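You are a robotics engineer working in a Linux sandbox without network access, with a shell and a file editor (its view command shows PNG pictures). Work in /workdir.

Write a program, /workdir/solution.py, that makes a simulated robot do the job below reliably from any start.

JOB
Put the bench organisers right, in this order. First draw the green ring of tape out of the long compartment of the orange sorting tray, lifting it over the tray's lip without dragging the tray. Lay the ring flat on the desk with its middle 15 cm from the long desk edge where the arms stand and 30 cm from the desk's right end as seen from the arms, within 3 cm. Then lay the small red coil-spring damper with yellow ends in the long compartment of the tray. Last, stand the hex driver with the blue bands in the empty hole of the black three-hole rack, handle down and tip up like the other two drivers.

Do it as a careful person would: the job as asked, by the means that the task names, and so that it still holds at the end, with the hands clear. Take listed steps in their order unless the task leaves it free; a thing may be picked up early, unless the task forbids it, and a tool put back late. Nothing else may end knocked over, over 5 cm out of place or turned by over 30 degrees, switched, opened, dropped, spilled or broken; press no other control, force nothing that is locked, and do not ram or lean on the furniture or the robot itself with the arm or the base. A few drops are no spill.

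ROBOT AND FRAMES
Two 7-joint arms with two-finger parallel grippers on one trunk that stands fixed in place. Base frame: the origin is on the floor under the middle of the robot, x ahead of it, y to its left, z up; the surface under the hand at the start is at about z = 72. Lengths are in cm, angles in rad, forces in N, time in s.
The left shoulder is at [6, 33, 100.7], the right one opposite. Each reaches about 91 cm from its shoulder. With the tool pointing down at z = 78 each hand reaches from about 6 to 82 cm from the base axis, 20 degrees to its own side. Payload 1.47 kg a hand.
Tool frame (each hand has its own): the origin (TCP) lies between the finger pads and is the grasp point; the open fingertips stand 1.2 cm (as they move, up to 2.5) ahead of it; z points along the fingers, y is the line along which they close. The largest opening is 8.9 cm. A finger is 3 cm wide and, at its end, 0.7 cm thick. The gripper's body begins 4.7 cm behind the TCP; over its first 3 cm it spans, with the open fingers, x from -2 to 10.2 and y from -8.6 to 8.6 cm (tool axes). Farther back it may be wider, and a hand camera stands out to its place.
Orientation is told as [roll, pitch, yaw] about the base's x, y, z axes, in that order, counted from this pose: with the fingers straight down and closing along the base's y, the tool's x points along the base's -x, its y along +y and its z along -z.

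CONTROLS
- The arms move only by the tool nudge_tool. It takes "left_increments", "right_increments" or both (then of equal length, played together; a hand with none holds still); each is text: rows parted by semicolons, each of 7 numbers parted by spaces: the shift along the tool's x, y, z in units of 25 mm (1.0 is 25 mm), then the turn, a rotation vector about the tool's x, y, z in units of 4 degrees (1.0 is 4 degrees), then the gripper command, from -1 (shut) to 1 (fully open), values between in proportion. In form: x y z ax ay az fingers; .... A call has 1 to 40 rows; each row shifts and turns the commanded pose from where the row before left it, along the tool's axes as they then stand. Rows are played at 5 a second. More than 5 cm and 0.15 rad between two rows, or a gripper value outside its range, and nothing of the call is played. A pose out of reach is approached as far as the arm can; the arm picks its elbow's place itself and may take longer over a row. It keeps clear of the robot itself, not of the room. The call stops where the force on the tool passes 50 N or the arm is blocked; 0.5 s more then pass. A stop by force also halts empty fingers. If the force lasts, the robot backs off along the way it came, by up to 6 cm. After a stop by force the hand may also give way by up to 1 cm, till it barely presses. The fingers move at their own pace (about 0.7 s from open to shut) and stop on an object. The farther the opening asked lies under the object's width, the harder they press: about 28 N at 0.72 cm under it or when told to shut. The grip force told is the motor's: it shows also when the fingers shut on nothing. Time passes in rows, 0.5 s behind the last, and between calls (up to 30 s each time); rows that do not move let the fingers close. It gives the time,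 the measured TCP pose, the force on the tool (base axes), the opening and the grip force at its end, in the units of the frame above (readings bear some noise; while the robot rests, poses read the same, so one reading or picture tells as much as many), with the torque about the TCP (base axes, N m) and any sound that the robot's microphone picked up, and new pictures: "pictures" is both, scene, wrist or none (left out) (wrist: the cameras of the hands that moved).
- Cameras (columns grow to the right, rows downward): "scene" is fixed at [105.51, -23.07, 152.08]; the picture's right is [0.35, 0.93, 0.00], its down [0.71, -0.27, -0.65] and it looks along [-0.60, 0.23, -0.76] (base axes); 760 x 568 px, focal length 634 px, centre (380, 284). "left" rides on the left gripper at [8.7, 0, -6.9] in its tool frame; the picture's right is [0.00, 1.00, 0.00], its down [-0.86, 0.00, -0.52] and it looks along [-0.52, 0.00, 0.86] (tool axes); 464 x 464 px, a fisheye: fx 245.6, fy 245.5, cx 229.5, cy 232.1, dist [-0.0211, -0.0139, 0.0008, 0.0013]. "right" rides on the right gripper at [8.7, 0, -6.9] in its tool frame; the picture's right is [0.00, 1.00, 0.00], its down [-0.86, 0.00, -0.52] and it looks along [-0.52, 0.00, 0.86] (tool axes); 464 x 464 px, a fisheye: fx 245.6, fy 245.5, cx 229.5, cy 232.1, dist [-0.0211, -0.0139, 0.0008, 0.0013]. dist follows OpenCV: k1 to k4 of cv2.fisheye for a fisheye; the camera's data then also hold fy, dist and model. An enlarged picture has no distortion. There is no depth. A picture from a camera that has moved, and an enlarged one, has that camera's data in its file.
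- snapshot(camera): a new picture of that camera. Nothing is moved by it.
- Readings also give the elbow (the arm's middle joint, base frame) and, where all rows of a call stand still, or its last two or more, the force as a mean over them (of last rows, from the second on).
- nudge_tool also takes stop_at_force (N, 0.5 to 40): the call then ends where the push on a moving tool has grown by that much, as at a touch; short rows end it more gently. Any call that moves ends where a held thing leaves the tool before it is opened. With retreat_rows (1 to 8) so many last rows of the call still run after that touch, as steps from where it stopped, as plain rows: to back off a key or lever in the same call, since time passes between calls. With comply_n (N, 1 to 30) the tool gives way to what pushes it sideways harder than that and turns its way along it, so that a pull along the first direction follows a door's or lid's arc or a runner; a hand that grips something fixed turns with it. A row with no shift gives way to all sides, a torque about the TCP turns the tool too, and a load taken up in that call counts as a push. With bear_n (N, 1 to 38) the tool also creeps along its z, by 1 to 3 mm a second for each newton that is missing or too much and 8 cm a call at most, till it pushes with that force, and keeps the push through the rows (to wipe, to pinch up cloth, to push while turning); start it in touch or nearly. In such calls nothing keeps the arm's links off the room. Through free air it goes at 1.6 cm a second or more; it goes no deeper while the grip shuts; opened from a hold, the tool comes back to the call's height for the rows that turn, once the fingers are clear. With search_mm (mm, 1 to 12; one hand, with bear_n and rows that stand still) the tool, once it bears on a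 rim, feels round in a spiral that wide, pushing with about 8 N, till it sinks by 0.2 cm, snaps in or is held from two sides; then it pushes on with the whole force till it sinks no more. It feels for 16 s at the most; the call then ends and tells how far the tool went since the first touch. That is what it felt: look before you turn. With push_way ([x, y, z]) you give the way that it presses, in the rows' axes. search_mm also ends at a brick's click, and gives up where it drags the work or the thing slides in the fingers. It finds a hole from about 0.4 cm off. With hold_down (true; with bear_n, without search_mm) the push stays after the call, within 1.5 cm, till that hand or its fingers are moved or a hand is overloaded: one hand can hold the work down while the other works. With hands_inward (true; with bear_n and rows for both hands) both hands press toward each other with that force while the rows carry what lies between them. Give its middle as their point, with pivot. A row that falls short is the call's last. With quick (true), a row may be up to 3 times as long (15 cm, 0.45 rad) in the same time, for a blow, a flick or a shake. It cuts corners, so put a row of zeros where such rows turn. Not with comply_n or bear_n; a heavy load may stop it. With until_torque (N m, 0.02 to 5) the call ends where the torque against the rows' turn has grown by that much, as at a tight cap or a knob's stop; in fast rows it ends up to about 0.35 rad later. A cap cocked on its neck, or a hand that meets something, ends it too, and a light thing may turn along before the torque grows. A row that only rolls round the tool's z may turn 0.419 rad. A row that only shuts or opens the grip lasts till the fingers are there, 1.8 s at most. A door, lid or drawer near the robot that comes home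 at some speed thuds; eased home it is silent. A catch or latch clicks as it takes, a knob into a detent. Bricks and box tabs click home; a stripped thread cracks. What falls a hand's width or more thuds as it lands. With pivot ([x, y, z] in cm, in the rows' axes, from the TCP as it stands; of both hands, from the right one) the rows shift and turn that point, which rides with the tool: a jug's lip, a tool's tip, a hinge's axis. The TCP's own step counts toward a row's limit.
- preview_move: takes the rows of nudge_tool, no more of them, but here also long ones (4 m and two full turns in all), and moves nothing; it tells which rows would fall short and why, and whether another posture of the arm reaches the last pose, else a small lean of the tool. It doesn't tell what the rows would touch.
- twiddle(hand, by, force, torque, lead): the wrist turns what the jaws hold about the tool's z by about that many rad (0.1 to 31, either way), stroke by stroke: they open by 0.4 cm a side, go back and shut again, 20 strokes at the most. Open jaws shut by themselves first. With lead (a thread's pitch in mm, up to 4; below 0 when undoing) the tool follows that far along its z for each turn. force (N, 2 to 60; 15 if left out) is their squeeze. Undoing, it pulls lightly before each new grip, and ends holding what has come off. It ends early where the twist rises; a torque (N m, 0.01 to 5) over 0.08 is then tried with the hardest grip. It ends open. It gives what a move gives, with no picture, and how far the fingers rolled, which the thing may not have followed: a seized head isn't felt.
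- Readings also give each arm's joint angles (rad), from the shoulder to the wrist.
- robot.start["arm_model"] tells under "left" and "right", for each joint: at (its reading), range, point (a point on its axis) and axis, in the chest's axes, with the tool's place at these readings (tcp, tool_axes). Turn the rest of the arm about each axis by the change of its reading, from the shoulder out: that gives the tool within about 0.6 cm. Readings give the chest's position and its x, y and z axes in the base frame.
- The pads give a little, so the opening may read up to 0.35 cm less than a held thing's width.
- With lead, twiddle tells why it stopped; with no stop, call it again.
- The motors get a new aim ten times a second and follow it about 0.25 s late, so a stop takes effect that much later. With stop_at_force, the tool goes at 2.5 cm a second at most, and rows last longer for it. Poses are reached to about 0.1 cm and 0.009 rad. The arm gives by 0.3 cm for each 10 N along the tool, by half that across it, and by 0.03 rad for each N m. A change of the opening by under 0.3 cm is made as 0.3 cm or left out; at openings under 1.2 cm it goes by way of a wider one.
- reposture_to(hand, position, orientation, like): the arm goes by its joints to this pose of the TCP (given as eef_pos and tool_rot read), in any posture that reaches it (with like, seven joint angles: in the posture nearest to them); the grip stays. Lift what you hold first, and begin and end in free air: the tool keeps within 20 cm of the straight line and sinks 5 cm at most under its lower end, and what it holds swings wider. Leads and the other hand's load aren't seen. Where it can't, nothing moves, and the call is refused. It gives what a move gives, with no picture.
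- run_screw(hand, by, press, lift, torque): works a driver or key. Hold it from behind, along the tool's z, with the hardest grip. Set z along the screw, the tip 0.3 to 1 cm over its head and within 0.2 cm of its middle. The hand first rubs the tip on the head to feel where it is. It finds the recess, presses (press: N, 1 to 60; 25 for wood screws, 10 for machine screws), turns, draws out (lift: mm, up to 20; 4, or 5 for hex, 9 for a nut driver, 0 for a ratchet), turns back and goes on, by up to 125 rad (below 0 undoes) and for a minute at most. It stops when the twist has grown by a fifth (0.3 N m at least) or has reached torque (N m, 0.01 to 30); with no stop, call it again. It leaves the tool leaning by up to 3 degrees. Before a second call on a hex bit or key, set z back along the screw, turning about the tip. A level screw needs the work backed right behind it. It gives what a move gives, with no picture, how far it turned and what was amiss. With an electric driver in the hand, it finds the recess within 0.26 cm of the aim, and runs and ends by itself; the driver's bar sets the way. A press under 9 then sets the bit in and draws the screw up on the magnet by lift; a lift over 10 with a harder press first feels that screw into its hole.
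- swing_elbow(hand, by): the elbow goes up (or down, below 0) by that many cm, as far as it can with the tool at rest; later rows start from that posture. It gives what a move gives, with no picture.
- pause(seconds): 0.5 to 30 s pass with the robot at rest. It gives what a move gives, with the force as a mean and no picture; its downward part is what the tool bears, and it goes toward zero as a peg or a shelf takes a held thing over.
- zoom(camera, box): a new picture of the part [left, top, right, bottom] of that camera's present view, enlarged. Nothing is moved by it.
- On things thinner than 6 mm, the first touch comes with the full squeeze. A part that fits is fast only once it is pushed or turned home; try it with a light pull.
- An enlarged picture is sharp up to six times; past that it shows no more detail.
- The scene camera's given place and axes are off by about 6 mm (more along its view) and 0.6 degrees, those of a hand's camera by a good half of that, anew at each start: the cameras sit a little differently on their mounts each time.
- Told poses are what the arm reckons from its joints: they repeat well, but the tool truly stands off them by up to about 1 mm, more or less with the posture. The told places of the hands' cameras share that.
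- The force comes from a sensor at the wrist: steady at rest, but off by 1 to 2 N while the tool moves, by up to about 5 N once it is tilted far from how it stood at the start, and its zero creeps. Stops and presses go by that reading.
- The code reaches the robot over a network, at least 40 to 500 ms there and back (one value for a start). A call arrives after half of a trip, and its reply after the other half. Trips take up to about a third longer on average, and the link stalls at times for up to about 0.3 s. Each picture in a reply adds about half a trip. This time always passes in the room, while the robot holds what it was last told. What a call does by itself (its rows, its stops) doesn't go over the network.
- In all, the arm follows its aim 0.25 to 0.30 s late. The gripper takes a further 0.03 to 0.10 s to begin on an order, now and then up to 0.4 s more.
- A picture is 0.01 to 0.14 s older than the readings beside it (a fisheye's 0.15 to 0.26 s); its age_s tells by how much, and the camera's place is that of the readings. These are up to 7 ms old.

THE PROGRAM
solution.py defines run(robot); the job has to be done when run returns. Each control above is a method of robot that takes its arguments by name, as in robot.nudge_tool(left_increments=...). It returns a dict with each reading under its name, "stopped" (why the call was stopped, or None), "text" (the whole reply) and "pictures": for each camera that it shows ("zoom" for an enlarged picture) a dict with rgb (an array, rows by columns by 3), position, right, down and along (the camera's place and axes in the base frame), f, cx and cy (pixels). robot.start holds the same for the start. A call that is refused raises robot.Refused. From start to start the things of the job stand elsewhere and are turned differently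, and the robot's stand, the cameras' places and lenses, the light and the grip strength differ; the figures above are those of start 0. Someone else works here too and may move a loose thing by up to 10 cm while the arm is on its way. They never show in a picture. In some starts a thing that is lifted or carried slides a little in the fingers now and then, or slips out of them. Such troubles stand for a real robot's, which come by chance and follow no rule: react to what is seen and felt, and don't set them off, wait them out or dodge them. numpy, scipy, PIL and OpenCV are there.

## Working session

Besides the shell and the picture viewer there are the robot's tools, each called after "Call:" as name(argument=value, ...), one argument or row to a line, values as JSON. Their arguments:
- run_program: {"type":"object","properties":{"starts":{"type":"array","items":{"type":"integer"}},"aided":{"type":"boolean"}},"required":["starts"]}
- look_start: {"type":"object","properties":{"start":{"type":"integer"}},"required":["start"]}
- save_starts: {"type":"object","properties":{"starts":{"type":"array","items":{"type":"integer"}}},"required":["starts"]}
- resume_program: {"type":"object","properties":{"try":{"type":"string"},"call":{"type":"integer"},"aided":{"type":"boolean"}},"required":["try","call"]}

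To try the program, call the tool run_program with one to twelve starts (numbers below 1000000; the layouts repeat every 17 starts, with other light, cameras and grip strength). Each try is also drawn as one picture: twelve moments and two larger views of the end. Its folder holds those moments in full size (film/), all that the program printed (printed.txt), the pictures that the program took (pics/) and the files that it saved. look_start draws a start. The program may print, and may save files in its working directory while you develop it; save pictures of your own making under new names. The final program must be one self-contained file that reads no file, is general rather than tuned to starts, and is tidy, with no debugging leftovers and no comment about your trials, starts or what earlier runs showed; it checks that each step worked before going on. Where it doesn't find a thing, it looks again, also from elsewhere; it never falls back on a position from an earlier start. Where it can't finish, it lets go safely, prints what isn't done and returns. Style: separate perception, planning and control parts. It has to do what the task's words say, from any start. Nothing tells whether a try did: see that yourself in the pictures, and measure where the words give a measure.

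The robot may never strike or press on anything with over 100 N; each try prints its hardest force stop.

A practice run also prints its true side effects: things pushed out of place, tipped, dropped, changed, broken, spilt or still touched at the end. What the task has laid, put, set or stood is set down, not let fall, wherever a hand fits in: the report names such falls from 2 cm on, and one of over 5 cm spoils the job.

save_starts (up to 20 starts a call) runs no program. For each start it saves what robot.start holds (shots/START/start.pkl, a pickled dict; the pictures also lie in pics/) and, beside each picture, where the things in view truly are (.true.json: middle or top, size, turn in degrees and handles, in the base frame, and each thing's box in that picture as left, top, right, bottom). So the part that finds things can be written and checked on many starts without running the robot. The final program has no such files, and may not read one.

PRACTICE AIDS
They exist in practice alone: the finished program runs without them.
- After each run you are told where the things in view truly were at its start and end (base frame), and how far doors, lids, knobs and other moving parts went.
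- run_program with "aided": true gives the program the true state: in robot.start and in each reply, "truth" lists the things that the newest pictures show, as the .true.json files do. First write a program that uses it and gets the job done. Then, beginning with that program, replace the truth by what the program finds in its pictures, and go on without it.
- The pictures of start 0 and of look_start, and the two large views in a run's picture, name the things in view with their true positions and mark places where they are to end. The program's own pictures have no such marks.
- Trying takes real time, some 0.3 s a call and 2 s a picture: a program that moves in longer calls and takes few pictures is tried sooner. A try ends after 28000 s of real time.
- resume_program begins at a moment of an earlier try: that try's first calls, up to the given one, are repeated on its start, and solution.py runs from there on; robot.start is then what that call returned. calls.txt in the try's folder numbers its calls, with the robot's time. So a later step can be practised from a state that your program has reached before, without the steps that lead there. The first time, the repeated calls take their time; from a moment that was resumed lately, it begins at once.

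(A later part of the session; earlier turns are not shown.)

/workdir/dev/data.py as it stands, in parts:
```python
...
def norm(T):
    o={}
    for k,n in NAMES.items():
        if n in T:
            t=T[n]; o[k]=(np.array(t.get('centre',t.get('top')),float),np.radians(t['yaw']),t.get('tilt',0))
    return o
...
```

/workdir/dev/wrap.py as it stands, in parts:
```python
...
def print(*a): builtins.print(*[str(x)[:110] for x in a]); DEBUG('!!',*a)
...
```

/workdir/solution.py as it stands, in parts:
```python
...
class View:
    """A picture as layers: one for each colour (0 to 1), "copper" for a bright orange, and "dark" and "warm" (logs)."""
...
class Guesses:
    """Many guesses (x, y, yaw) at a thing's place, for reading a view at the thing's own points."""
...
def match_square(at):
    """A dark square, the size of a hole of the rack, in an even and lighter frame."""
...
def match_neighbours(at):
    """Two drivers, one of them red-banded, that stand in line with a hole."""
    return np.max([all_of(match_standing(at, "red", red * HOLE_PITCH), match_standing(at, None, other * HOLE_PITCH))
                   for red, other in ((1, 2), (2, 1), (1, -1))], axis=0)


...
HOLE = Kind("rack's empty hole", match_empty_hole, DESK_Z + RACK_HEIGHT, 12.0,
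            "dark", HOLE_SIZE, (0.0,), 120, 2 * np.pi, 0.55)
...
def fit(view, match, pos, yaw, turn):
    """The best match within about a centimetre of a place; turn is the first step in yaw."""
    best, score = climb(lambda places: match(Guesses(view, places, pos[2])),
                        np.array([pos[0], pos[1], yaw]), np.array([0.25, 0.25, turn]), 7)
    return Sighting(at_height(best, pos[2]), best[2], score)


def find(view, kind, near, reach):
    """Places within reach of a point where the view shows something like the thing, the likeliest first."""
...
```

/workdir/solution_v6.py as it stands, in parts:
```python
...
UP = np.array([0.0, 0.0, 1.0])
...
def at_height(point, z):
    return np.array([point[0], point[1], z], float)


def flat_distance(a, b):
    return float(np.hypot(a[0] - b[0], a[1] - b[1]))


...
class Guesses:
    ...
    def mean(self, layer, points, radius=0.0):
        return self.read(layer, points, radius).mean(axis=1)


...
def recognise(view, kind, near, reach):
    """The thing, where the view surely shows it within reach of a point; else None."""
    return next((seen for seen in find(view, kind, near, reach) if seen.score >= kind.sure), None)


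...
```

```bash
cd /workdir && sed -n 1000,1529p solution.py
```

```text
            pos, axes = step.pos, step.axes
        for first in range(0, len(rows), 40):
            self.aimed_yaw = steps[first:first + 40][-1].yaw
            stopped = self._send(rows[first:first + 40], **options)
            if stopped:
                return stopped
        return None

    def _check_arrival(self, goal, stopped):
        off = Rotation.from_matrix(self.axes.T @ goal.axes).magnitude()
        if stopped or np.linalg.norm(self.pose.pos - goal.pos) > 0.5 or off > 0.05:
            if not stopped or "blocked" in stopped:
                self.model.shunned.append(self.joints)
            raise Setback(stopped.split(";")[0] if stopped else f"the {self.side} arm fell short of its goal")

    def move(self, *poses, pace=3.0):
        """Go along straight lines through the poses, pace cm to a row."""
        steps = steps_along(self.pose, poses, pace, min(0.13, 0.06 * pace))
        self._check_arrival(poses[-1], self._play(steps))

    def feel(self, goal, force=3.5, pace=0.2):
        """Go slowly toward the goal until something is touched; tells whether it was."""
        stopped = self._play(self.pose.steps_to(goal, pace, 0.03), stop_at_force=force)
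        if stopped and "force" in stopped:
            return True
        self._check_arrival(goal, stopped)
        return False

    def swing(self, goal, posture):
        """Go by the joints to a posture, in stretches short enough to keep to the planned way."""
        start = self.joints
        count = int(np.ceil(np.abs(posture - start).max() / 1.0))
        for k in range(1, count + 1):
            joints = start + (posture - start) * k / count
            tcp, tool = (part[0] for part in self.model.forward(joints[None])[:2])
            if k == count:
                tcp, tool = goal.pos, goal.axes
            angles = Rotation.from_matrix(tool @ FINGERS_DOWN).as_euler("xyz")
            try:
                stopped = self.station.call("reposture_to", hand=self.side, position=tcp.tolist(),
                                            orientation=angles.tolist(), like=joints.tolist())["stopped"]
            except Setback:
                self.model.shunned.append(posture)
                raise
            if stopped:
                break
        self.aimed_yaw = goal.yaw
        self._check_arrival(goal, stopped)

    def run(self, steps, pace=3.0):
        """Play the steps of a plan."""
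        waiting = []
        for pose, posture in steps:
            if posture is None:
                waiting.append(pose)
                continue
            if waiting:
                self.move(*waiting, pace=pace)
                waiting = []
            self.swing(pose, posture)
        if waiting:
            self.move(*waiting, pace=pace)

    def set_fingers(self, opening):
        self.aimed_opening = opening
        self._send([(np.zeros(3), np.zeros(3))])

    def shift(self, way, pace=2.0):
        """Move by a vector from wherever the tool is, without turning it; returns why it was stopped."""
        count = int(np.clip(np.ceil(np.linalg.norm(way) / pace), 1, 40))
        return self._send([(self.axes.T @ way / count, np.zeros(3))] * count)

    def plan(self, legs, start=None):
        """A plan for the legs: from where the arm is, or with a swing to the start first."""
        return plan_route(self.model, self.joints, self.other.outline, start or self.pose, legs, start is not None)

    def carry(self, legs, count=1):
        """Follow the first of the legs, in a posture that suits the rest as well."""
        plan = self.plan(legs)
        if plan is None:
            raise Setback(f"the {self.side} arm has no posture for the way ahead")
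        self.run(plan.up_to(legs[count - 1][0]), pace=2.0)

    def rise(self):
        """Go straight up from the work, then on to travel height."""
        if self.pose.pos[2] < CLEAR_Z - 0.5:
            self.shift((CLEAR_Z - self.pose.pos[2]) * UP)
        if self.pose.pos[2] < TRAVEL_Z - 0.5:
            self.shift(high_above(self.model, self.pose).pos - self.pose.pos)
        if self.pose.pos[2] < TRAVEL_Z - 3.0:
            raise Setback(f"the {self.side} arm could not rise")

    def travel(self, pose, make_way=True):
        """Go to a pose high over the desk; the other arm makes way if need be."""
        if np.linalg.norm(self.pose.pos - pose.pos) < 1.0 and np.abs(wrap(self.pose.angles - pose.angles)).max() < 0.05:
            return
        self.rise()
        plan = self.plan([], pose)
        if make_way and (plan is None or least_gap(self.other.outline, pose.pos[None, None]) < 28.0):
            self.other.park()
            plan = self.plan([], pose)
        if plan is None:
            raise Setback(f"the {self.side} arm has no free way")
        self.run(plan.steps)

    def park(self):
        side = np.sign(self.model.shoulder[1])
        self.travel(Pose(self.model.shoulder + [26.0, 22.0 * side, 3.0], 0.8 * side), make_way=False)

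    # ---- its camera

    def snapshot(self):
        return View(self.station.call("snapshot", camera=self.side)["pictures"][self.side])

    def look(self, point, radius):
        """An enlarged view of a ball, or the whole view if the ball lies outside it."""
        box = self.camera.box_around(point, radius)
        if box is None:
            return self.snapshot()
        return View(self.station.call("zoom", camera=self.side, box=box)["pictures"]["zoom"])

    def views_of_driver(self, seat):
        """Views of the held driver's shaft and of its handle, in the tool's frame."""
        handle = np.array([seat[0], 0.0, seat[1]]) - 3.6 * np.array([np.cos(seat[2]), 0.0, np.sin(seat[2])])
        views = [self.snapshot(), self.look(self.pose.pos + self.axes @ handle, 4.5)]
        for view in views:
            view.camera = replace(view.camera, position=self.mount.position, axes=self.mount.axes)
        return views


# ======================================================================================
# Looking round
# ======================================================================================

WORK_AREA, WORK_REACH = np.array([50.0, 0.0, DESK_Z]), 75.0
VANTAGE_Z = 109.0
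VANTAGES = [np.array([x, side * y, VANTAGE_Z]) for x, y in ((35, 20), (55, 32), (38, 60), (58, 8)) for side in (1, -1)]


class Lookout:
    """Keeps track of the things, and moves the hands' cameras to see them."""

    def __init__(self, station):
        self.station = station
        self.sightings, self.first_seen = {}, {}
        self.fresh = set()      # the things that nothing has disturbed since they were seen
        self.strayed = set()    # the things that got out of the fingers, and may lie on top of something

    def spot(self, arm, kind, near, reach, view=None):
        """Look for a thing from where the arm is, enlarging what is unclear; None if it is not seen."""
        self.fresh.discard(kind)
        for seen in find(view or arm.snapshot(), kind, near, reach)[:3]:
            if kind.sure / 4 < seen.score < kind.sure:
                seen = recognise(arm.look(seen.pos, kind.radius), kind, seen.pos, 3.0)
            if seen and seen.score >= kind.sure:
                return self._note(kind, seen)
        return None

    def inspect(self, arm, kind, expected):
        """A close look at a thing that is about to be grasped."""
        self.fresh.discard(kind)
        seen = find_close(arm.snapshot(), kind, expected.pos, 4.0, (0.0, 1.4, 2.4) if kind in self.strayed else (0.0,))
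        if seen and seen.score > 0.7 * kind.sure and flat_distance(seen.pos, expected.pos) < 2.5:
            if abs(wrap(seen.yaw - expected.yaw, kind.period)) < 0.3:
                return self._note(kind, seen)
        raise Setback(f"the {kind.name} is not where it was seen")

    def _note(self, kind, seen):
        """Of the turns at which the thing looks alike, keep the one it had; the tape marks the tray's long side."""
        if kind in self.sightings:
            before = self.sightings[kind].yaw
        else:
            before = bearing(self.sightings[TAPE].pos - seen.pos) if kind is TRAY else seen.yaw
        self.sightings[kind] = replace(seen, yaw=before + wrap(seen.yaw - before, kind.period))
        self.first_seen.setdefault(kind, self.sightings[kind])
        self.fresh.add(kind)
        return self.sightings[kind]

    def _scan(self, arm, kind, view):
        if kind is not TRAY:
            return self.spot(arm, kind, WORK_AREA, WORK_REACH, view)
        clue = self.sightings.get(TRAY) or self.sightings.get(TAPE)
        return clue and self.spot(arm, kind, clue.pos, 14.0, view)

    def views(self, near=None):
        """(arm, view) from one vantage after another: first over the point, if one is given, then farther off."""
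        places = VANTAGES if near is None else [near, *sorted(VANTAGES, key=lambda place: flat_distance(place, near))]
        for place in places:
            arm = self.station.arm_near(place)
            try:
                arm.travel(high_above(arm.model, Pose(place, 0.0)).at(VANTAGE_Z) if place is near else Pose(place, 0.0))
            except Setback as setback:
                print(f"Passing over a vantage: {setback}")
                continue
            yield arm, arm.snapshot()

    def survey(self):
        """Find the desk's edges, and note the things that show on the way."""
        views = []
        for arm, view in self.views():
            views.append(view)
            for kind in (TAPE, TRAY, DAMPER, DRIVER, HOLE):
                if kind not in self.fresh:
                    self._scan(arm, kind, view)
            desk = len(views) > 1 and TAPE in self.fresh and find_desk(views, self.sightings[TAPE].pos)
            if desk:
                return desk
        raise Setback("the tape, or the edges of the desk that it lies on, were not found")

    def locate(self, kind):
        """Where a thing is: as last seen if that still holds, else by looking for it."""
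        if kind not in self.fresh:
            last = self.sightings.get(kind)
            if not any(self._scan(arm, kind, view) for arm, view in self.views(last and last.pos)):
                raise Setback(f"the {kind.name} was not found")
        return self.sightings[kind]

    def measure_hole(self):
        """The hole from straight above, twice, with the hand half a turn apart: the camera's own offset cancels."""
        hole = self.locate(HOLE)
        arm, squares = self.station.arm_near(hole.pos), []
        for flip in (0.0, np.pi):
            yaw = hole.yaw + flip
            arm.travel(Pose(at_height(hole.pos + CAMERA_IN_TOOL[0] * heading(yaw), TRAVEL_Z), yaw))
            seen = self.spot(arm, HOLE, hole.pos, 12.0)
            if seen is None or flat_distance(seen.pos, hole.pos) > 2.0 or abs(seen.yaw - hole.yaw) > 0.3:
                raise Setback("the rack's empty hole is not where it was seen")
            squares.append(fit(arm.look(seen.pos, 3.5), match_square, seen.pos, seen.yaw, 0.01))
            hole = seen
        return replace(hole, pos=np.mean([square.pos for square in squares], axis=0),
                       yaw=np.mean([square.yaw for square in squares]))


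# ======================================================================================
# The job
# ======================================================================================

ATTEMPTS = 12
TAPE_TOLERANCE = 1.7
EASY_COST = 1.5          # of a route; over this, the driver is first laid where it is handier
POKES = 0.32 * np.array([(0, 0), (1, 0), (-1, 0), (0, 1), (0, -1),      # at the hole: ahead of the hand, and aside
                         (1, 1), (-1, -1), (1, -1), (-1, 1), (2, 0), (-2, 0)])


@dataclass(frozen=True, eq=False)
class Hold:
    """A thing in the fingers, and how it lay when it was grasped."""
    arm: Arm
    kind: Kind
    route: Route
    grasp: Pose
    seen: Sighting

    @property
    def is_firm(self):
        return self.arm.holds(self.route.grip)


class Job:
    def __init__(self, robot):
        self.station = Station(robot)
        self.lookout = Lookout(self.station)
        self.tape_goal = None
        self.hold = None
        self.misses = 0                 # failed grasps in a row
        self.snags = []                 # where the fingertips were when those grasps met something else
        self.hole = None
        self.arm_at_rack = None         # the arm that has brought the driver over the hole

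    # ---- taking and laying

    def rank(self, kind, routes_for):
        """The ways to take a thing, cheapest first, minding the tray, the laid tape and what the fingers have met."""
        obstacles = [*walls_of(self.lookout.sightings[TRAY]), *self.snags]
        if kind is not TAPE:
            obstacles.append(self.lookout.sightings[TAPE].pos + circle(TAPE_RADIUS, 40))
        return self.station.rank(routes_for, obstacles)

    def _approach(self, ranked):
        """Bring the best arm over the thing; after misses in a row, other routes get their turn."""
        first = self.misses // 2 % max(len(ranked), 1)
        for _, arm, route in ranked[first:] + ranked[:first]:
            arm.other.park()
            plan = arm.plan(route.legs, high_above(arm.model, route.grasp))
            if plan:
                arm.aimed_opening = route.grip.approach
                arm.run(plan.up_to(route.hover))
                return arm, route
        raise Setback("neither arm has a way to do it")

    def _sight(self, arm, kind, route, planned):
        """Follow the thing with the hand just over it, until two looks in a row show it at the same place."""
        seen = self.lookout.inspect(arm, kind, planned)
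        for _ in range(4):
            arm.move(re_aimed(route.grasp, planned, seen).moved(2.6 * UP), pace=2.0)
            before, seen = seen, self.lookout.inspect(arm, kind, planned)
            if flat_distance(seen.pos, before.pos) < 0.35 and abs(seen.yaw - before.yaw) < 0.08:
                return seen
        raise Setback(f"the {kind.name} does not lie still")

    def take(self, kind, ranked):
        """Feel down round a thing and grasp it, and nothing else with it."""
        planned = self.lookout.sightings[kind]
        arm, route = self._approach(ranked)
        self.misses += 1
        seen = self._sight(arm, kind, route, planned)
        self.lookout.fresh.discard(kind)
        grasp, grip = re_aimed(route.grasp, planned, seen), route.grip
        arm.move(grasp.moved(2.4 * UP), pace=1.0)
        if arm.feel(grasp.moved(-0.7 * is_raised(seen, kind) * UP)) and arm.pose.pos[2] > grasp.pos[2] + 0.6:
            self.snags += list(fingertips(grasp, grip.approach))
            lies_on_it = is_raised(seen, kind) or (kind in self.lookout.strayed and self.misses > 4)
            if not lies_on_it:
                raise Setback("the fingers came down on something")
            seen = replace(seen, pos=seen.pos + (arm.pose.pos[2] - grasp.pos[2]) * UP)
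        arm.set_fingers(grip.squeeze)
        if arm.opening > grip.width + 0.17:
            self.snags += list(fingertips(grasp, grip.width))
            arm.set_fingers(grip.release)
            raise Setback(f"the fingers closed on more than the {kind.name}")
        self.hold = Hold(arm, kind, route, arm.pose, seen)
        self._check_hold()
        self.misses, self.snags = 0, []

    def _check_hold(self):
        if not self.hold.is_firm:
            raise Setback(f"the {self.hold.kind.name} is not in the fingers")

    def lift(self):
        self.hold.arm.move(lifted(self.hold.grasp), pace=1.0)
        self._check_hold()

    def carry_to(self, place):
        self.hold.arm.carry(laying_legs(self.hold.grasp, re_aimed(self.hold.grasp, self.hold.seen, place)), 2)
        self._check_hold()

    def lay(self, place, leeway):
        """Feel down to the place and let go, unless the thing meets something more than the leeway above it."""
        arm, kind, grasp = self.hold.arm, self.hold.kind, self.hold.grasp
        end = re_aimed(grasp, self.hold.seen, place)
        arm.move(end.at(lifted(grasp).pos[2]), pace=1.0)
        if not arm.feel(end.moved(-1.2 * UP)) or arm.pose.pos[2] > max(end.pos[2], grasp.pos[2]) + leeway:
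            raise Setback(f"the {kind.name} did not come to rest at the expected height")
        self.let_go()
        arm.move(arm.pose.at(CLEAR_Z), pace=1.5)
        self.lookout.spot(arm, kind, place.pos, 14.0)

    def let_go(self):
        self.hold.arm.set_fingers(self.hold.route.grip.release)
        self.hold = None

    def put_back(self):
        """Bring the held thing down where it was taken or, failing that, under the hand."""
        arm, grasp = self.hold.arm, self.hold.grasp
        upright = max(0.0, np.sin(arm.pose.pitch - grasp.pitch))
        try:
            arm.shift(max(0.0, lifted(grasp).pos[2] + upright * DRIVER_LENGTH / 2 - arm.pose.pos[2]) * UP)
            if upright > 0.9:
                arm.shift(BACK_OUT * heading(arm.pose.yaw))
            arm.carry(laying_legs(grasp, grasp))
        except Setback as setback:
            print(f"Setting it down on the spot: {setback}")
        if self.hold.is_firm:
            arm.feel(arm.pose.at(grasp.pos[2] - 1.2))

    def recover(self):
        """After a setback: empty the fingers without a fall, and get both hands up."""
        try:
            if self.hold and self.hold.is_firm:
                self.put_back()
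            elif self.hold:
                self.lookout.strayed.add(self.hold.kind)
        except Setback as setback:
            print(f"While setting it down: {setback}")
        try:
            if self.hold:
                self.let_go()
            for arm in self.station.arms.values():
                arm.rise()
                arm.set_fingers(FULL_OPENING)
        except Setback as setback:
            print(f"While raising the hands: {setback}")

    # ---- the tape

    def tape_is_laid(self):
        if self.tape_goal is None:
            self.tape_goal = self.lookout.survey().point(TAPE_FROM_EDGE, TAPE_FROM_END)
        return flat_distance(self.lookout.locate(TAPE).pos, self.tape_goal) < TAPE_TOLERANCE

    def lay_tape(self):
        tray, tape = self.lookout.locate(TRAY), self.lookout.locate(TAPE)
        self.lookout.fresh.discard(TRAY)
        self.take(TAPE, self.rank(TAPE, lambda shoulder: tape_routes(tape, tray, self.tape_goal)))
        place = tape_place(self.hold.seen, self.tape_goal)
        self.lift()
        self.carry_to(place)
        self.lay(place, 2.0)

    # ---- the damper

    def damper_is_laid(self):
        tray, damper = self.lookout.locate(TRAY), self.lookout.locate(DAMPER)
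        return all(in_bay(damper.pos + end * heading(damper.yaw), tray, 0.3) for end in (DAMPER_END, -DAMPER_END))

    def lay_damper(self):
        tray, damper = self.lookout.locate(TRAY), self.lookout.locate(DAMPER)
        self.lookout.fresh.discard(TRAY)
        self.take(DAMPER, self.rank(DAMPER, lambda shoulder: damper_routes(damper, tray, shoulder)))
        arm = self.hold.arm
        self.lift()
        self.carry_to(damper_place(self.hold.seen, tray))
        tray = self.lookout.spot(arm, TRAY, tray.pos, 14.0)
        if tray is None:
            raise Setback("the tray is not where it was seen")
        self.lay(damper_place(self.hold.seen, tray), 1.3)

    # ---- the driver

    def driver_is_stood(self):
        if self.arm_at_rack is None:
            return False

        def shows_it(arm):
            view = arm.look(self.hole.pos + 7.0 * UP, 9.0)
            return fit(view, match_stood_driver, self.hole.pos, self.hole.yaw, 0.0).score > 0.5

        from_above = islice(self.lookout.views(self.hole.pos), 3)
        return shows_it(self.arm_at_rack) or any(shows_it(arm) for arm, _ in from_above)

    def stand_driver(self):
        """Stand it in the hole; a driver that lies awkwardly is only laid handier, for the next attempt."""
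        self.arm_at_rack = None
        if self.hole is None or HOLE not in self.lookout.fresh:
            self.hole = self.lookout.measure_hole()
        hole, driver = self.hole, self.lookout.locate(DRIVER)
        ranked = self.rank(DRIVER, lambda shoulder: standing_routes(driver, hole, shoulder))
        place = handy_place(driver, self.lookout.first_seen[DRIVER], self.station.arm_near(hole.pos).model.shoulder)
        at_place = flat_distance(driver.pos, place.pos) < 1.5 and abs(driver.yaw - place.yaw) < 0.2
        by_the_rack = flat_distance(driver.pos, hole.pos) < DRIVER_LENGTH
        awkward = not at_place and (by_the_rack or not ranked or ranked[0][0] > EASY_COST)
        if awkward:
            ranked = self.rank(DRIVER, lambda shoulder: relaying_routes(driver, place, hole, shoulder))
        self.take(DRIVER, ranked)
        if by_the_rack:
            self.lookout.fresh.discard(HOLE)        # the grasp may have shifted the rack
        if awkward or is_raised(self.hold.seen, DRIVER):
            self.lift()
            self.carry_to(place)
            self.lay(place, 2.0)
        else:
            self.insert_driver()

    def insert_driver(self):
        """Turn the held driver upright and feel it into the hole, watching how it sits in the fingers."""
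        arm, hole, yaw = self.hold.arm, self.hole, self.hold.route.last.yaw
        seat = driver_seat(self.hold.grasp, self.hold.seen)
        profile = driver_profile(arm.views_of_driver(seat), seat)[0]

        def end_pose():
            self._check_hold()
            now, likeness = follow_seat(profile, arm.views_of_driver(seat), seat)
            if likeness < 0.7 or now[2] > -0.1:
                raise Setback("the driver has shifted too far in the fingers")
            return driver_end(now, hole, yaw)

        self.lift()
        arm.carry(standing_legs(driver_end(seat, hole, yaw)))
        self.lookout.fresh.discard(HOLE)
        rack = fit(arm.snapshot(), match_neighbours, hole.pos, hole.yaw, 0.0)
        if rack.score < 0.25:
            raise Setback("the rack is not where it was seen")
        self.arm_at_rack = arm
        arm.carry(standing_legs(end_pose())[1:])
        for ahead, aside in POKES:
            end = end_pose().moved(ahead * heading(yaw) + aside * heading(yaw + np.pi / 2))
            over = end.moved((RACK_HEIGHT + 0.6) * UP)
            arm.move(over, pace=1.0)
            arm.feel(end.moved(-1.2 * UP), pace=0.3)
            if arm.pose.pos[2] < end.pos[2] + 1.4:
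                break
            arm.move(over, pace=1.0)
        else:
            raise Setback("the driver does not go into the hole")
        self._check_hold()
        self.let_go()
        arm.shift(-BACK_OUT * arm.axes[:, 2], pace=1.0)

    # ---- all of it

    def achieve(self, is_done, do):
        """Work at a step until a look shows that it is done; tells whether it is."""
        for attempt in range(ATTEMPTS + 1):
            try:
                if is_done():
                    return True
                if attempt < ATTEMPTS:
                    do()
            except Setback as setback:
                print(f"Setback: {setback}")
                self.recover()
        return False

    def work(self):
        """Do the steps in their order, then look over the first two again; returns those that are not done."""
        steps = [("lay the tape ring on the desk", self.tape_is_laid, self.lay_tape),
                 ("lay the damper in the tray", self.damper_is_laid, self.lay_damper),
                 ("stand the driver in the rack", self.driver_is_stood, self.stand_driver)]
        for k, (_, is_done, do) in enumerate(steps):
            if not self.achieve(is_done, do):
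                return [name for name, _, _ in steps[k:]]
        self.lookout.fresh.clear()
        return [name for name, is_done, do in steps[:2] if not self.achieve(is_done, do)]

    def withdraw(self):
        self.recover()
        for arm in self.station.arms.values():
            try:
                arm.park()
            except Setback as setback:
                print(f"The {arm.side} hand stays raised where it is: {setback}")


def run(robot):
    job = Job(robot)
    try:
        undone = job.work()
    finally:
        job.withdraw()
    print("Not done: " + "; ".join(undone) if undone else "All three steps are done.")
```

```bash
cd /workdir && ls runs/035_start99/pics | tr '\n' ' '; echo; sed -n 50,160p runs/035_start99/calls.txt | tr '\n' ';'; ls dev; cat dev/wrap.py
```

```text
000_left.json 000_left.png 000_right.json 000_right.png 000_scene.json 000_scene.png 002_left.json 002_left.png 003_zoom.json 003_zoom.png 004_zoom.json 004_zoom.png 005_zoom.json 005_zoom.png 006_zoom.json 006_zoom.png 007_zoom.json 007_zoom.png 008_zoom.json 008_zoom.png 011_right.json 011_right.png 012_zoom.json 012_zoom.png 019_left.json 019_left.png 021_left.json 021_left.png 034_left.json 034_left.png 041_left.json 041_left.png 046_left.json 046_left.png 048_left.json 048_left.png 057_left.json 057_left.png 063_left.json 063_left.png 067_right.json 067_right.png 073_right.json 073_right.png 074_zoom.json 074_zoom.png 081_right.json 081_right.png 089_right.json 089_right.png 094_right.json 094_right.png 095_zoom.json 095_zoom.png 101_right.json 101_right.png 109_right.json 109_right.png 114_right.json 114_right.png 115_zoom.json 115_zoom.png 121_right.json 121_right.png 129_right.json 129_right.png 133_right.json 133_right.png 134_zoom.json 134_zoom.png 140_right.json 140_right.png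 148_right.json 148_right.png 153_right.json 153_right.png 154_zoom.json 154_zoom.png 160_right.json 160_right.png 168_right.json 168_right.png 172_right.json 172_right.png 173_zoom.json 173_zoom.png 179_right.json 179_right.png 
50 79.0 s snapshot;51 81.1 s reposture_to;52 83.6 s reposture_to;53 83.7 s snapshot;54 86.4 s nudge_tool;55 87.9 s nudge_tool;56 88.7 s nudge_tool;57 90.0 s reposture_to;58 90.1 s snapshot;59 91.0 s zoom;60 93.0 s reposture_to;61 94.6 s reposture_to;62 96.3 s reposture_to;63 98.0 s reposture_to;64 98.2 s snapshot;65 99.8 s nudge_tool;66 100.7 s nudge_tool;67 102.5 s reposture_to;68 104.2 s reposture_to;69 105.9 s reposture_to;70 107.6 s reposture_to;71 107.7 s snapshot;72 109.3 s nudge_tool;73 110.2 s nudge_tool;74 111.3 s reposture_to;75 111.4 s snapshot;76 112.3 s zoom;77 114.3 s reposture_to;78 116.0 s reposture_to;79 117.7 s reposture_to;80 119.6 s reposture_to;81 119.7 s snapshot;82 121.3 s nudge_tool;83 122.1 s nudge_tool;84 124.0 s reposture_to;85 125.7 s reposture_to;86 127.4 s reposture_to;87 129.1 s reposture_to;88 129.2 s snapshot;89 130.8 s nudge_tool;90 131.7 s nudge_tool;91 132.8 s reposture_to;92 132.9 s snapshot;93 133.8 s zoom;94 135.8 s reposture_to;95 137.5 s reposture_to;96 139.2 s reposture_to;97 140.9 s reposture_to;98 141.0 s snapshot;99 142.7 s nudge_tool;100 143.5 s nudge_tool;101 145.4 s reposture_to;102 147.1 s reposture_to;103 148.8 s reposture_to;104 150.5 s reposture_to;105 150.6 s snapshot;106 152.2 s nudge_tool;107 153.1 s nudge_tool;108 154.2 s reposture_to;109 154.3 s snapshot;110 155.0 s zoom;111 156.9 s reposture_to;112 158.6 s reposture_to;113 160.3 s reposture_to;114 162.0 s reposture_to;115 162.1 s snapshot;116 163.7 s nudge_tool;117 164.6 s nudge_tool;118 166.4 s reposture_to;119 168.1 s reposture_to;120 169.8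 s reposture_to;121 171.5 s reposture_to;122 171.6 s snapshot;123 173.2 s nudge_tool;124 174.0 s nudge_tool;125 175.1 s reposture_to;126 175.2 s snapshot;127 176.0 s zoom;128 177.9 s reposture_to;129 179.7 s reposture_to;130 181.4 s reposture_to;131 183.1 s reposture_to;132 183.2 s snapshot;133 184.8 s nudge_tool;134 185.6 s nudge_tool;135 187.7 s reposture_to;136 189.4 s reposture_to;137 191.1 s reposture_to;138 192.8 s reposture_to;139 192.9 s snapshot;140 194.4 s nudge_tool;141 195.3 s nudge_tool;142 196.4 s reposture_to;143 196.5 s snapshot;144 197.3 s zoom;145 199.3 s reposture_to;146 201.0 s reposture_to;147 202.7 s reposture_to;148 204.4 s reposture_to;149 204.5 s snapshot;150 206.1 s nudge_tool;151 206.9 s nudge_tool;152 207.8 s nudge_tool;153 208.6 s nudge_tool;154 210.5 s reposture_to;155 212.9 s reposture_to;156 215.0 s reposture_to;157 216.9 s reposture_to;158 218.9 s reposture_to;159 220.8 s reposture_to;160 222.7 s reposture_to;aided_job.py
brief.sh
build.sh
data.py
droptest.sh
ed.py
hook_drop.py
kin0.py
lib.py
probe2.py
probe3.py
probe4.py
probe5.py
probe6.py
resume_ring.py
s0_head.py
s1a_camera.py
s1b_things.py
s1c_desk.py
s2_planning.py
s3_control.py
s4_job.py
show.py
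t_col.py
t_desk.py
t_desk2.py
t_desk3.py
t_desk4.py
t_desk5.py
t_desk6.py
t_desk7.py
t_find.py
t_height.py
t_height2.py
t_hole314.py
t_moved.py
t_plan.py
t_plan2.py
t_plan3.py
t_plan4.py
t_plan5.py
t_plan6.py
t_plan7.py
t_plan8.py
t_plan9.py
t_seat.py
t_seat2.py
t_seat3.py
t_snag.py
t_which.py
tile.png
tile.py
tile_500123.png
wrap.py


# ---------------- development logging ----------------
import pickle,builtins,sys,time
LOG=open('log.txt','w'); np.set_printoptions(precision=2,suppress=True,linewidth=200)
def DEBUG(*a): builtins.print('  ',*[round(float(x),3) if isinstance(x,float) else x for x in a],file=LOG,flush=True)
def print(*a): builtins.print(*[str(x)[:110] for x in a]); DEBUG('!!',*a)
T={}; SH=[]; REL={}; ST=[]
def tc(n): t=T[n]; return np.array(t.get('centre',t.get('top')),float)
TN={TAPE:'insulating tape',DAMPER:'spare damper',DRIVER:'blue banded hex driver',HOLE:'left rack hole',TRAY:'comp'}
def stack():
    f=sys._getframe(2); o=[]
    while f and f.f_code.co_name!='work':
        if f.f_code.co_name[0] not in '_<' and f.f_code.co_name not in('achieve','call','dspot','run','drk','dmh','dsv','dinspect'): o.append(f.f_code.co_name)
        f=f.f_back
    return '/'.join(o[::-1][:5])
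_call=Station.call
def call(st,control,**a):
    r=_call(st,control,**a); tag=stack()
    h=a.get('hand') or ('left' if 'left_increments' in a else 'right' if 'right_increments' in a else None)
    if h: builtins.print(control[:3],h[0],np.round(r[h+'_eef_pos'],1),np.round(r[h+'_joint angles'],1),r[h+'_width'],r['t'],tag,(r['stopped'] or '')[:150],file=LOG,flush=True)
    note(st,r,tag)
    return r
Station.call=call
def note(st,r,tag):
    for t in r.get('truth',[]):
        n=t['name']
        if n=='sorting tray' and 'top' in t: n='comp'
        o=T.get(n); T[n]=t
        c=lambda t:np.array(t.get('centre',t.get('top')))
        if not o or 'moves' in t or n in ('wheel nut','ball bearing','rod end'): continue
        held=[a for a in st.arms.values() if np.linalg.norm(a.pose.pos-c(t))<5 and a.aimed_opening<a.opening-0.5]
        if held and any(k in n for k in ['tape','damper','blue']):
            a=held[0]; rel=a.axes.T@(c(t)-a.pose.pos)
            if n not in REL or np.abs(REL[n]-rel).max()>0.2: DEBUG('*held',n,rel,t.get('yaw'),t.get('tilt'),a.opening,r.get('t')); REL[n]=rel
        elif np.abs(c(o)-c(t)).max()>0.25: DEBUG('*moved',n,c(o),o.get('yaw'),'->',c(t),t.get('yaw'),t.get('tilt'),tag,r.get('t'))
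    for c,p in r.get('pictures',{}).items():
        SH.append(dict(cam=c,pic=p,truth=dict(T),tag=tag,tools={h:(a.pose.pos,a.axes,a.opening) for h,a in st.arms.items()}))
_spot=Lookout.spot
def dspot(self,arm,kind,near,reach,view=None):
    s=_spot(self,arm,kind,near,reach,view)
    e=s and TN[kind] in T and ((bay_of(s) if kind is TRAY else s.pos)-tc(TN[kind]))[:2]
    DEBUG('spot',len(SH)-1,kind.name,*((s.score,s.pos[:2],round(np.degrees(s.yaw),1),'err',e) if s else ('NONE',))); return s
Lookout.spot=dspot
_in=Lookout.inspect
def dinspect(self,arm,kind,e):
    s=_in(self,arm,kind,e); DEBUG('insp',len(SH)-1,kind.name,s.score,s.pos,round(np.degrees(s.yaw),1),'err',TN[kind] in T and (s.pos-tc(TN[kind]))[:2]); return s
Lookout.inspect=dinspect
_mh=Lookout.measure_hole
def dmh(self):
    h=_mh(self); DEBUG('hole',h.pos,np.degrees(h.yaw),'err',TN[HOLE] in T and (h.pos-tc(TN[HOLE]))[:2]); return h
Lookout.measure_hole=dmh
_sv=Lookout.survey
def dsv(self):
    d=_sv(self); g=d.point(15,30)
    if 'desk front' in T:
        y=np.radians(T['desk front']['yaw'])+np.pi/2; DEBUG('goal',g,'err',g-(tc('desk front')+heading(y)-48*heading(y+np.pi/2)))
    else: DEBUG('goal',g)
    return d
Lookout.survey=dsv
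_rk=Station.rank
def drk(self,*f):
    t=time.process_time(); r=_rk(self,*f); DEBUG('rank',len(r),[(round(float(c),2),a.side[0],round(float(q.penalty),2)) for c,a,q in r[:4]],time.process_time()-t); return r
Station.rank=drk
_run=run
def run(robot):
    try:
        note(Station(robot),robot.start,'start'); _run(robot)
    finally: pickle.dump(SH,open('shots.pkl','wb'))
```

View /workdir/runs/035_start99/film.png

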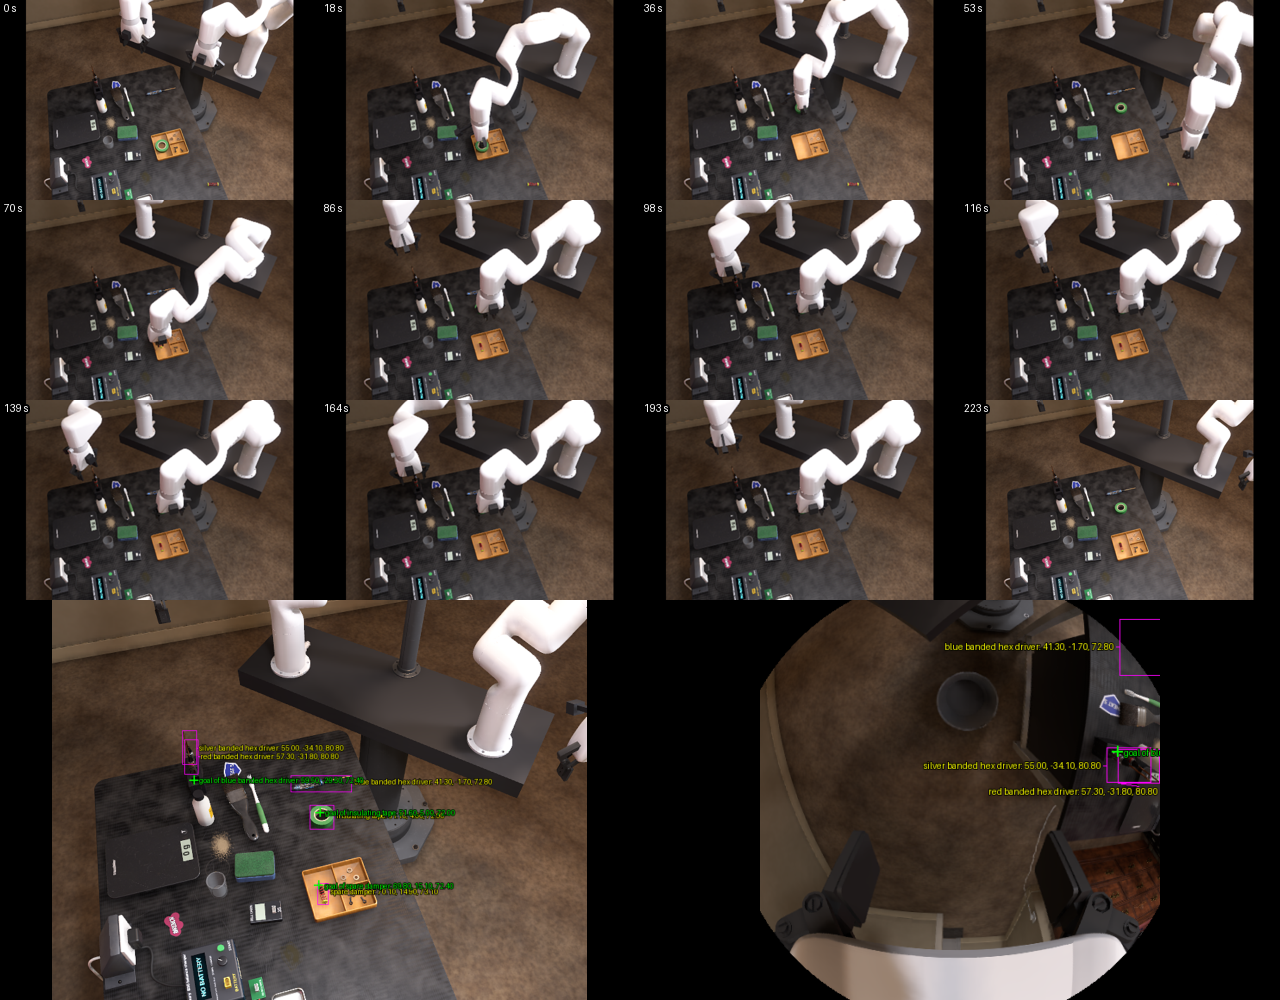

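```bash
cd /workdir && cat > dev/t_hole99.py <<'P'
import sys,json,numpy as np,cv2
sys.path.insert(0,'/workdir')
from solution import *
np.set_printoptions(precision=2,suppress=True)
D='/workdir/runs/035_start99/pics/'
def load(n):
    p=json.load(open(D+n+'.json')); p['rgb']=cv2.imread(D+n+'.png')[...,::-1].copy(); return p
true=np.array([59.5,-29.5,77.0])
for n in ['011_right','012_zoom','067_right','073_right','074_zoom','081_right','089_right','094_right','095_zoom','101_right','109_right']:
    p=load(n); v=View(p)
    print(n, np.array(p['position']))
    for near,reach in ((true,12.),):
        for s in find(v,HOLE,near,reach)[:3]:
            g=Guesses(v,np.array([[*s.pos[:2],s.yaw]]),77.)
            print('    ',s.pos[:2]-true[:2],round(np.degrees(s.yaw)),round(s.score,3),'sq',match_square(g),'nb',match_neighbours(g))
    s=fit(v,match_empty_hole,true,np.radians(-135),0.02); g=Guesses(v,np.array([[*s.pos[:2],s.yaw]]),77.)
    print('  at truth',s.pos[:2]-true[:2],round(np.degrees(s.yaw)),round(s.score,3),'sq',match_square(g),'nb',match_neighbours(g))
ims=[cv2.resize(cv2.imread(D+n+'.png'),(464,464)) for n in ['067_right','073_right','074_zoom','081_right','089_right','094_right']]
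cv2.imwrite('/workdir/dev/tile_99.png',np.vstack([np.hstack(ims[:3]),np.hstack(ims[3:])]))
P
python3 dev/t_hole99.py
```

```text
011_right [ 26.19 -20.09 115.86]
     [-1.19 -0.57] 231 0.603 sq [0.61] nb [0.6]
     [ 1.05 -4.64] 158 0.394 sq [0.32] nb [0.49]
     [-4.29  1.05] 265 0.258 sq [0.12] nb [0.54]
  at truth [-1.2  -0.57] -132 0.595 sq [0.61] nb [0.58]
012_zoom [ 26.19 -20.1  115.88]
     [ 7.83 -5.76] 1 0.002 sq [0.03] nb [0.]
     [7.78 7.93] 0 0.002 sq [0.03] nb [0.]
  at truth [1.11 1.12] -137 0.004 sq [0.19] nb [0.]
067_right [ 58.21 -30.17 103.85]
     [0.65 0.79] 226 0.688 sq [0.74] nb [0.64]
     [-1.4  -5.16] 90 0.27 sq [0.18] nb [0.41]
     [-1.27 -1.45] 243 0.267 sq [0.35] nb [0.2]
  at truth [0.8  0.79] -137 0.672 sq [0.72] nb [0.63]
073_right [ 60.11 -28.79 103.86]
     [0.7  0.82] 227 0.703 sq [0.73] nb [0.67]
     [-8.75 -4.91] 350 0.272 sq [0.27] nb [0.27]
     [-6.58 -7.45] 52 0.267 sq [0.15] nb [0.48]
  at truth [0.63 0.82] -135 0.698 sq [0.73] nb [0.67]
074_zoom [ 60.09 -28.81 103.86]
     [-5.07 -0.3 ] 352 0.222 sq [0.13] nb [0.39]
     [ 0.55 -3.27] 117 0.179 sq [0.08] nb [0.39]
     [-3.91  4.39] 292 0.163 sq [0.34] nb [0.08]
  at truth [0.78 0.64] -138 0.081 sq [0.78] nb [0.01]
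081_right [ 60.26 -28.88 103.94]
     [-0.64 -1.02] 223 0.618 sq [0.7] nb [0.54]
     [-4.16 -4.66] 301 0.247 sq [0.28] nb [0.22]
     [-1.35 -5.88] 272 0.182 sq [0.14] nb [0.24]
  at truth [-0.61 -0.99] -134 0.606 sq [0.71] nb [0.52]
089_right [ 58.81 -30.57 103.86]
     [0.75 0.62] 226 0.693 sq [0.73] nb [0.66]
     [-1.17 -1.39] 249 0.303 sq [0.39] nb [0.23]
     [-0.9  -4.93] 159 0.274 sq [0.19] nb [0.39]
  at truth [0.77 0.61] -134 0.692 sq [0.73] nb [0.66]
094_right [ 60.33 -29.01 103.87]
     [0.77 0.73] 226 0.746 sq [0.74] nb [0.75]
     [-8.76 -4.88] 350 0.255 sq [0.21] nb [0.31]
     [-0.8  -4.81] 153 0.237 sq [0.19] nb [0.29]
  at truth [0.77 0.72] -134 0.746 sq [0.74] nb [0.75]
095_zoom [ 60.3  -29.03 103.88]
     [ 0.73 -3.28] 118 0.237 sq [0.11] nb [0.5]
     [-4.15  4.23] 296 0.205 sq [0.33] nb [0.13]
     [4.84 1.57] 197 0.2 sq [0.09] nb [0.43]
  at truth [0.81 0.8 ] -135 0.08 sq [0.74] nb [0.01]
101_right [ 60.18 -28.82 103.83]
     [-0.64 -0.99] 226 0.645 sq [0.68] nb [0.61]
     [-6.2  -7.33] 50 0.305 sq [0.21] nb [0.44]
     [-1.83 -6.21] 144 0.22 sq [0.18] nb [0.27]
  at truth [ 0.05 -0.24] -137 0.293 sq [0.14] nb [0.59]
109_right [ 58.75 -30.54 103.86]
     [0.6 0.6] 225 0.667 sq [0.67] nb [0.67]
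     [-1.01 -4.9 ] 158 0.264 sq [0.18] nb [0.39]
     [ -4.54 -10.16] 80 0.254 sq [0.17] nb [0.38]
  at truth [0.61 0.59] -136 0.669 sq [0.67] nb [0.67]
```

View /workdir/dev/tile_99.png

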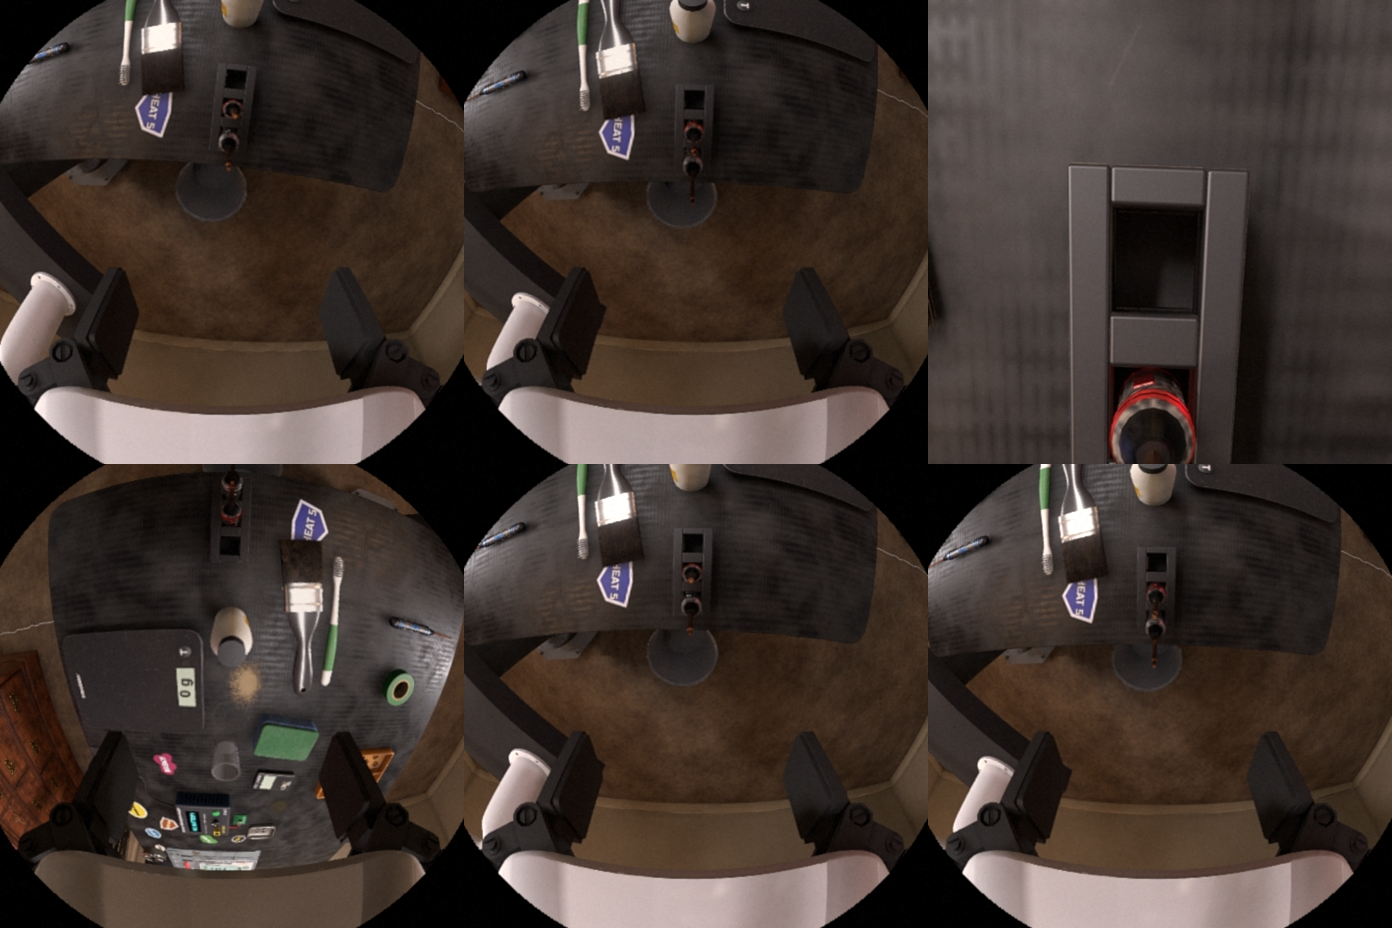

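```bash
cd /workdir && cp solution.py solution_v6.py; ls shots | tr '\n' ' '; echo; ls shots/0 shots/0/pics 2>/dev/null; cat dev/data.py | head -40; python3 -c "
import json;d=json.load(open([__import__('glob').glob('shots/0/pics/*left*true*')][0][0]));print(json.dumps(d)[:900])"; ls runs | wc -l; cat dev/ed.py; cat dev/brief.sh
```

```text
0 1 10 11 12 13 14 15 16 2 3 4 5 6 7 8 9 
shots/0:
pics
start.pkl

shots/0/pics:
000_left.json
000_left.png
000_left.true.json
000_right.json
000_right.png
000_right.true.json
000_scene.json
000_scene.png
000_scene.true.json
import pickle,glob,json,numpy as np,os
NAMES={'tape':'insulating tape','damper':'spare damper','driver':'blue banded hex driver','hole':'left rack hole','bay':'comp','desk':'desk front'}
def norm(T):
    o={}
    for k,n in NAMES.items():
        if n in T:
            t=T[n]; o[k]=(np.array(t.get('centre',t.get('top')),float),np.radians(t['yaw']),t.get('tilt',0))
    return o
def load(pats=('006_*','009_*'),starts=True):
    if starts:
        for k in range(17):
            s=pickle.load(open(f'/workdir/shots/{k}/start.pkl','rb')); T={}
            for c in s['pictures']:
                for t in json.load(open(f'/workdir/shots/{k}/pics/000_{c}.true.json'))['things']:
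                    T['comp' if t['name']=='sorting tray' and 'top' in t else t['name']]=t
            for c,p in s['pictures'].items(): yield dict(id=f's{k}:{c}',run=f's{k}',cam=c,pic=p,truth=norm(T),tag='start')
    for pat in pats:
        for d in sorted(glob.glob('/workdir/runs/'+pat)):
            if not os.path.exists(d+'/shots.pkl'): continue
            r=os.path.basename(d).replace('_start','.')
            for i,s in enumerate(pickle.load(open(d+'/shots.pkl','rb'))):
                yield dict(s,id=f'{r}:{i}',run=r,truth=norm(s['truth']),tag=s['tag'] or 'start')
{"time_s": 0.0, "things": [{"name": "insulating tape", "centre": [43.7, 5.0, 73.3], "size": [6.2, 6.2, 1.9], "yaw": -90.0, "tilt": 0, "foot_top_z": [72.4, 74.3], "box": [88, 19, 159, 83]}, {"name": "desk front", "top": [37.0, 33.0, 72.0], "size": [132.0, 25.0], "yaw": -90.0}, {"name": "spare damper", "centre": [49.5, 36.5, 72.7], "size": [5.6, 1.4, 1.4], "yaw": -115.0, "tilt": 0, "foot_top_z": [72.0, 73.4], "box": [357, 85, 391, 118]}, {"name": "sorting tray", "top": [43.7, 5.0, 72.4], "size": [11.6, 6.4], "yaw": -90.0}, {"name": "blue banded hex driver", "centre": [35.4, -27.0, 72.8], "size": [1.6, 1.6, 16.8], "yaw": -90.0, "tilt": 90, "foot_top_z": [72.0, 73.6], "box": [-18, 95, -7, 116]}, {"name": "left rack hole", "top": [68.0, -33.8, 72.4], "size": [2.1, 2.1], "yaw": -90.0}, {"name": "charger mode dial", "centre": [69.2, 16.4, 77.0], "handles": [[69.2, 16.4, 77.2]], "moves": "turns"
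156
def sub(p,a,b):
    p='/workdir/dev/'+p; s=open(p).read(); assert a in s,(p,a); open(p,'w').write(s.replace(a,b))
def between(p,a,b,new):
    p='/workdir/dev/'+p; s=open(p).read(); i=s.index(a); j=s.index(b,i) if b else len(s); open(p,'w').write(s[:i]+new+s[j:])
H,CAM,TH,DK,P,C,J=[n+'.py' for n in ['s0_head','s1a_camera','s1b_things','s1c_desk','s2_planning','s3_control','s4_job']]
#!/bin/bash
# brief.sh run-glob [pattern]
cd /workdir/runs; for d in $1; do echo "== $d"; grep -v "^nud\|^rep" $d/log.txt | grep -E "${2:-!!|\*moved|rank|seat|poke|stood|rack check|goal|hole \[}" | cut -c1-150; done
```

```bash
cd /workdir && cat > dev/t_camoff.py <<'P'
import sys,json,glob,os,numpy as np,cv2
sys.path.insert(0,'/workdir')
from solution_v6 import *
from multiprocessing import Pool
np.set_printoptions(precision=2,suppress=True)
HT={}
for k in range(17):
    for c in ('left','right','scene'):
        for t in json.load(open(f'/workdir/shots/{k}/pics/000_{c}.true.json'))['things']:
            if t['name']=='left rack hole': HT[k]=(at_height(t['top'],77.),np.radians(t['yaw']))
def one(d):
    n=int(d.split('start')[1].split('_')[0]); true,yaw=HT[n%17]; out=[]
    for j in sorted(glob.glob(d+'/pics/*_right.json')+glob.glob(d+'/pics/*_left.json')):
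        p=json.load(open(j)); pos=np.array(p['position'])
        if flat_distance(pos,true)<3 and abs(pos[2]-103.9)<0.5:
            p['rgb']=cv2.imread(j[:-4]+'png')[...,::-1].copy(); v=View(p)
            s=recognise(v,HOLE,true,4.)
            if not s: continue
            y=np.array(p['right']); x=np.cross(y,-UP); e=s.pos-true
            out.append((j.split('_')[-1][0],e@x,e@y))
    return n,d,out
ds=[d for d in sorted(glob.glob('/workdir/runs/*_start*')) if os.path.isdir(d+'/pics')]
R={}
for n,d,out in Pool(8).map(one,ds):
    if len(out)>=2: R.setdefault(n,[]).append(np.mean([o[1:] for o in out[:2]],axis=0))
E=np.array([v[0] for v in R.values()])
print(len(E),'starts; std',E.std(0),'mean',E.mean(0))
for n,v in sorted(R.items(),key=lambda kv:-np.linalg.norm(kv[1][0]))[:14]: print(n,*v)
P
nproc; time python3 dev/t_camoff.py
```

```text
2
90 starts; std [0.3  0.21] mean [ 0.11 -0.05]
99 [ 1.05 -0.02]
61 [-0.98 -0.16]
35 [ 0.65 -0.42]
47 [ 0.65 -0.05]
94 [ 0.59 -0.25]
41 [ 0.6  -0.19]
3417 [-0.63  0.01]
27 [ 0.25 -0.54]
60 [0.54 0.17]
38 [0.32 0.46]
28 [ 0.42 -0.35]
51 [ 0.15 -0.5 ]
83 [ 0.41 -0.29]
8 [ 0.37 -0.34] [ 0.32 -0.31]
real	0m27.335s
user	0m50.905s
sys	0m0.937s
```

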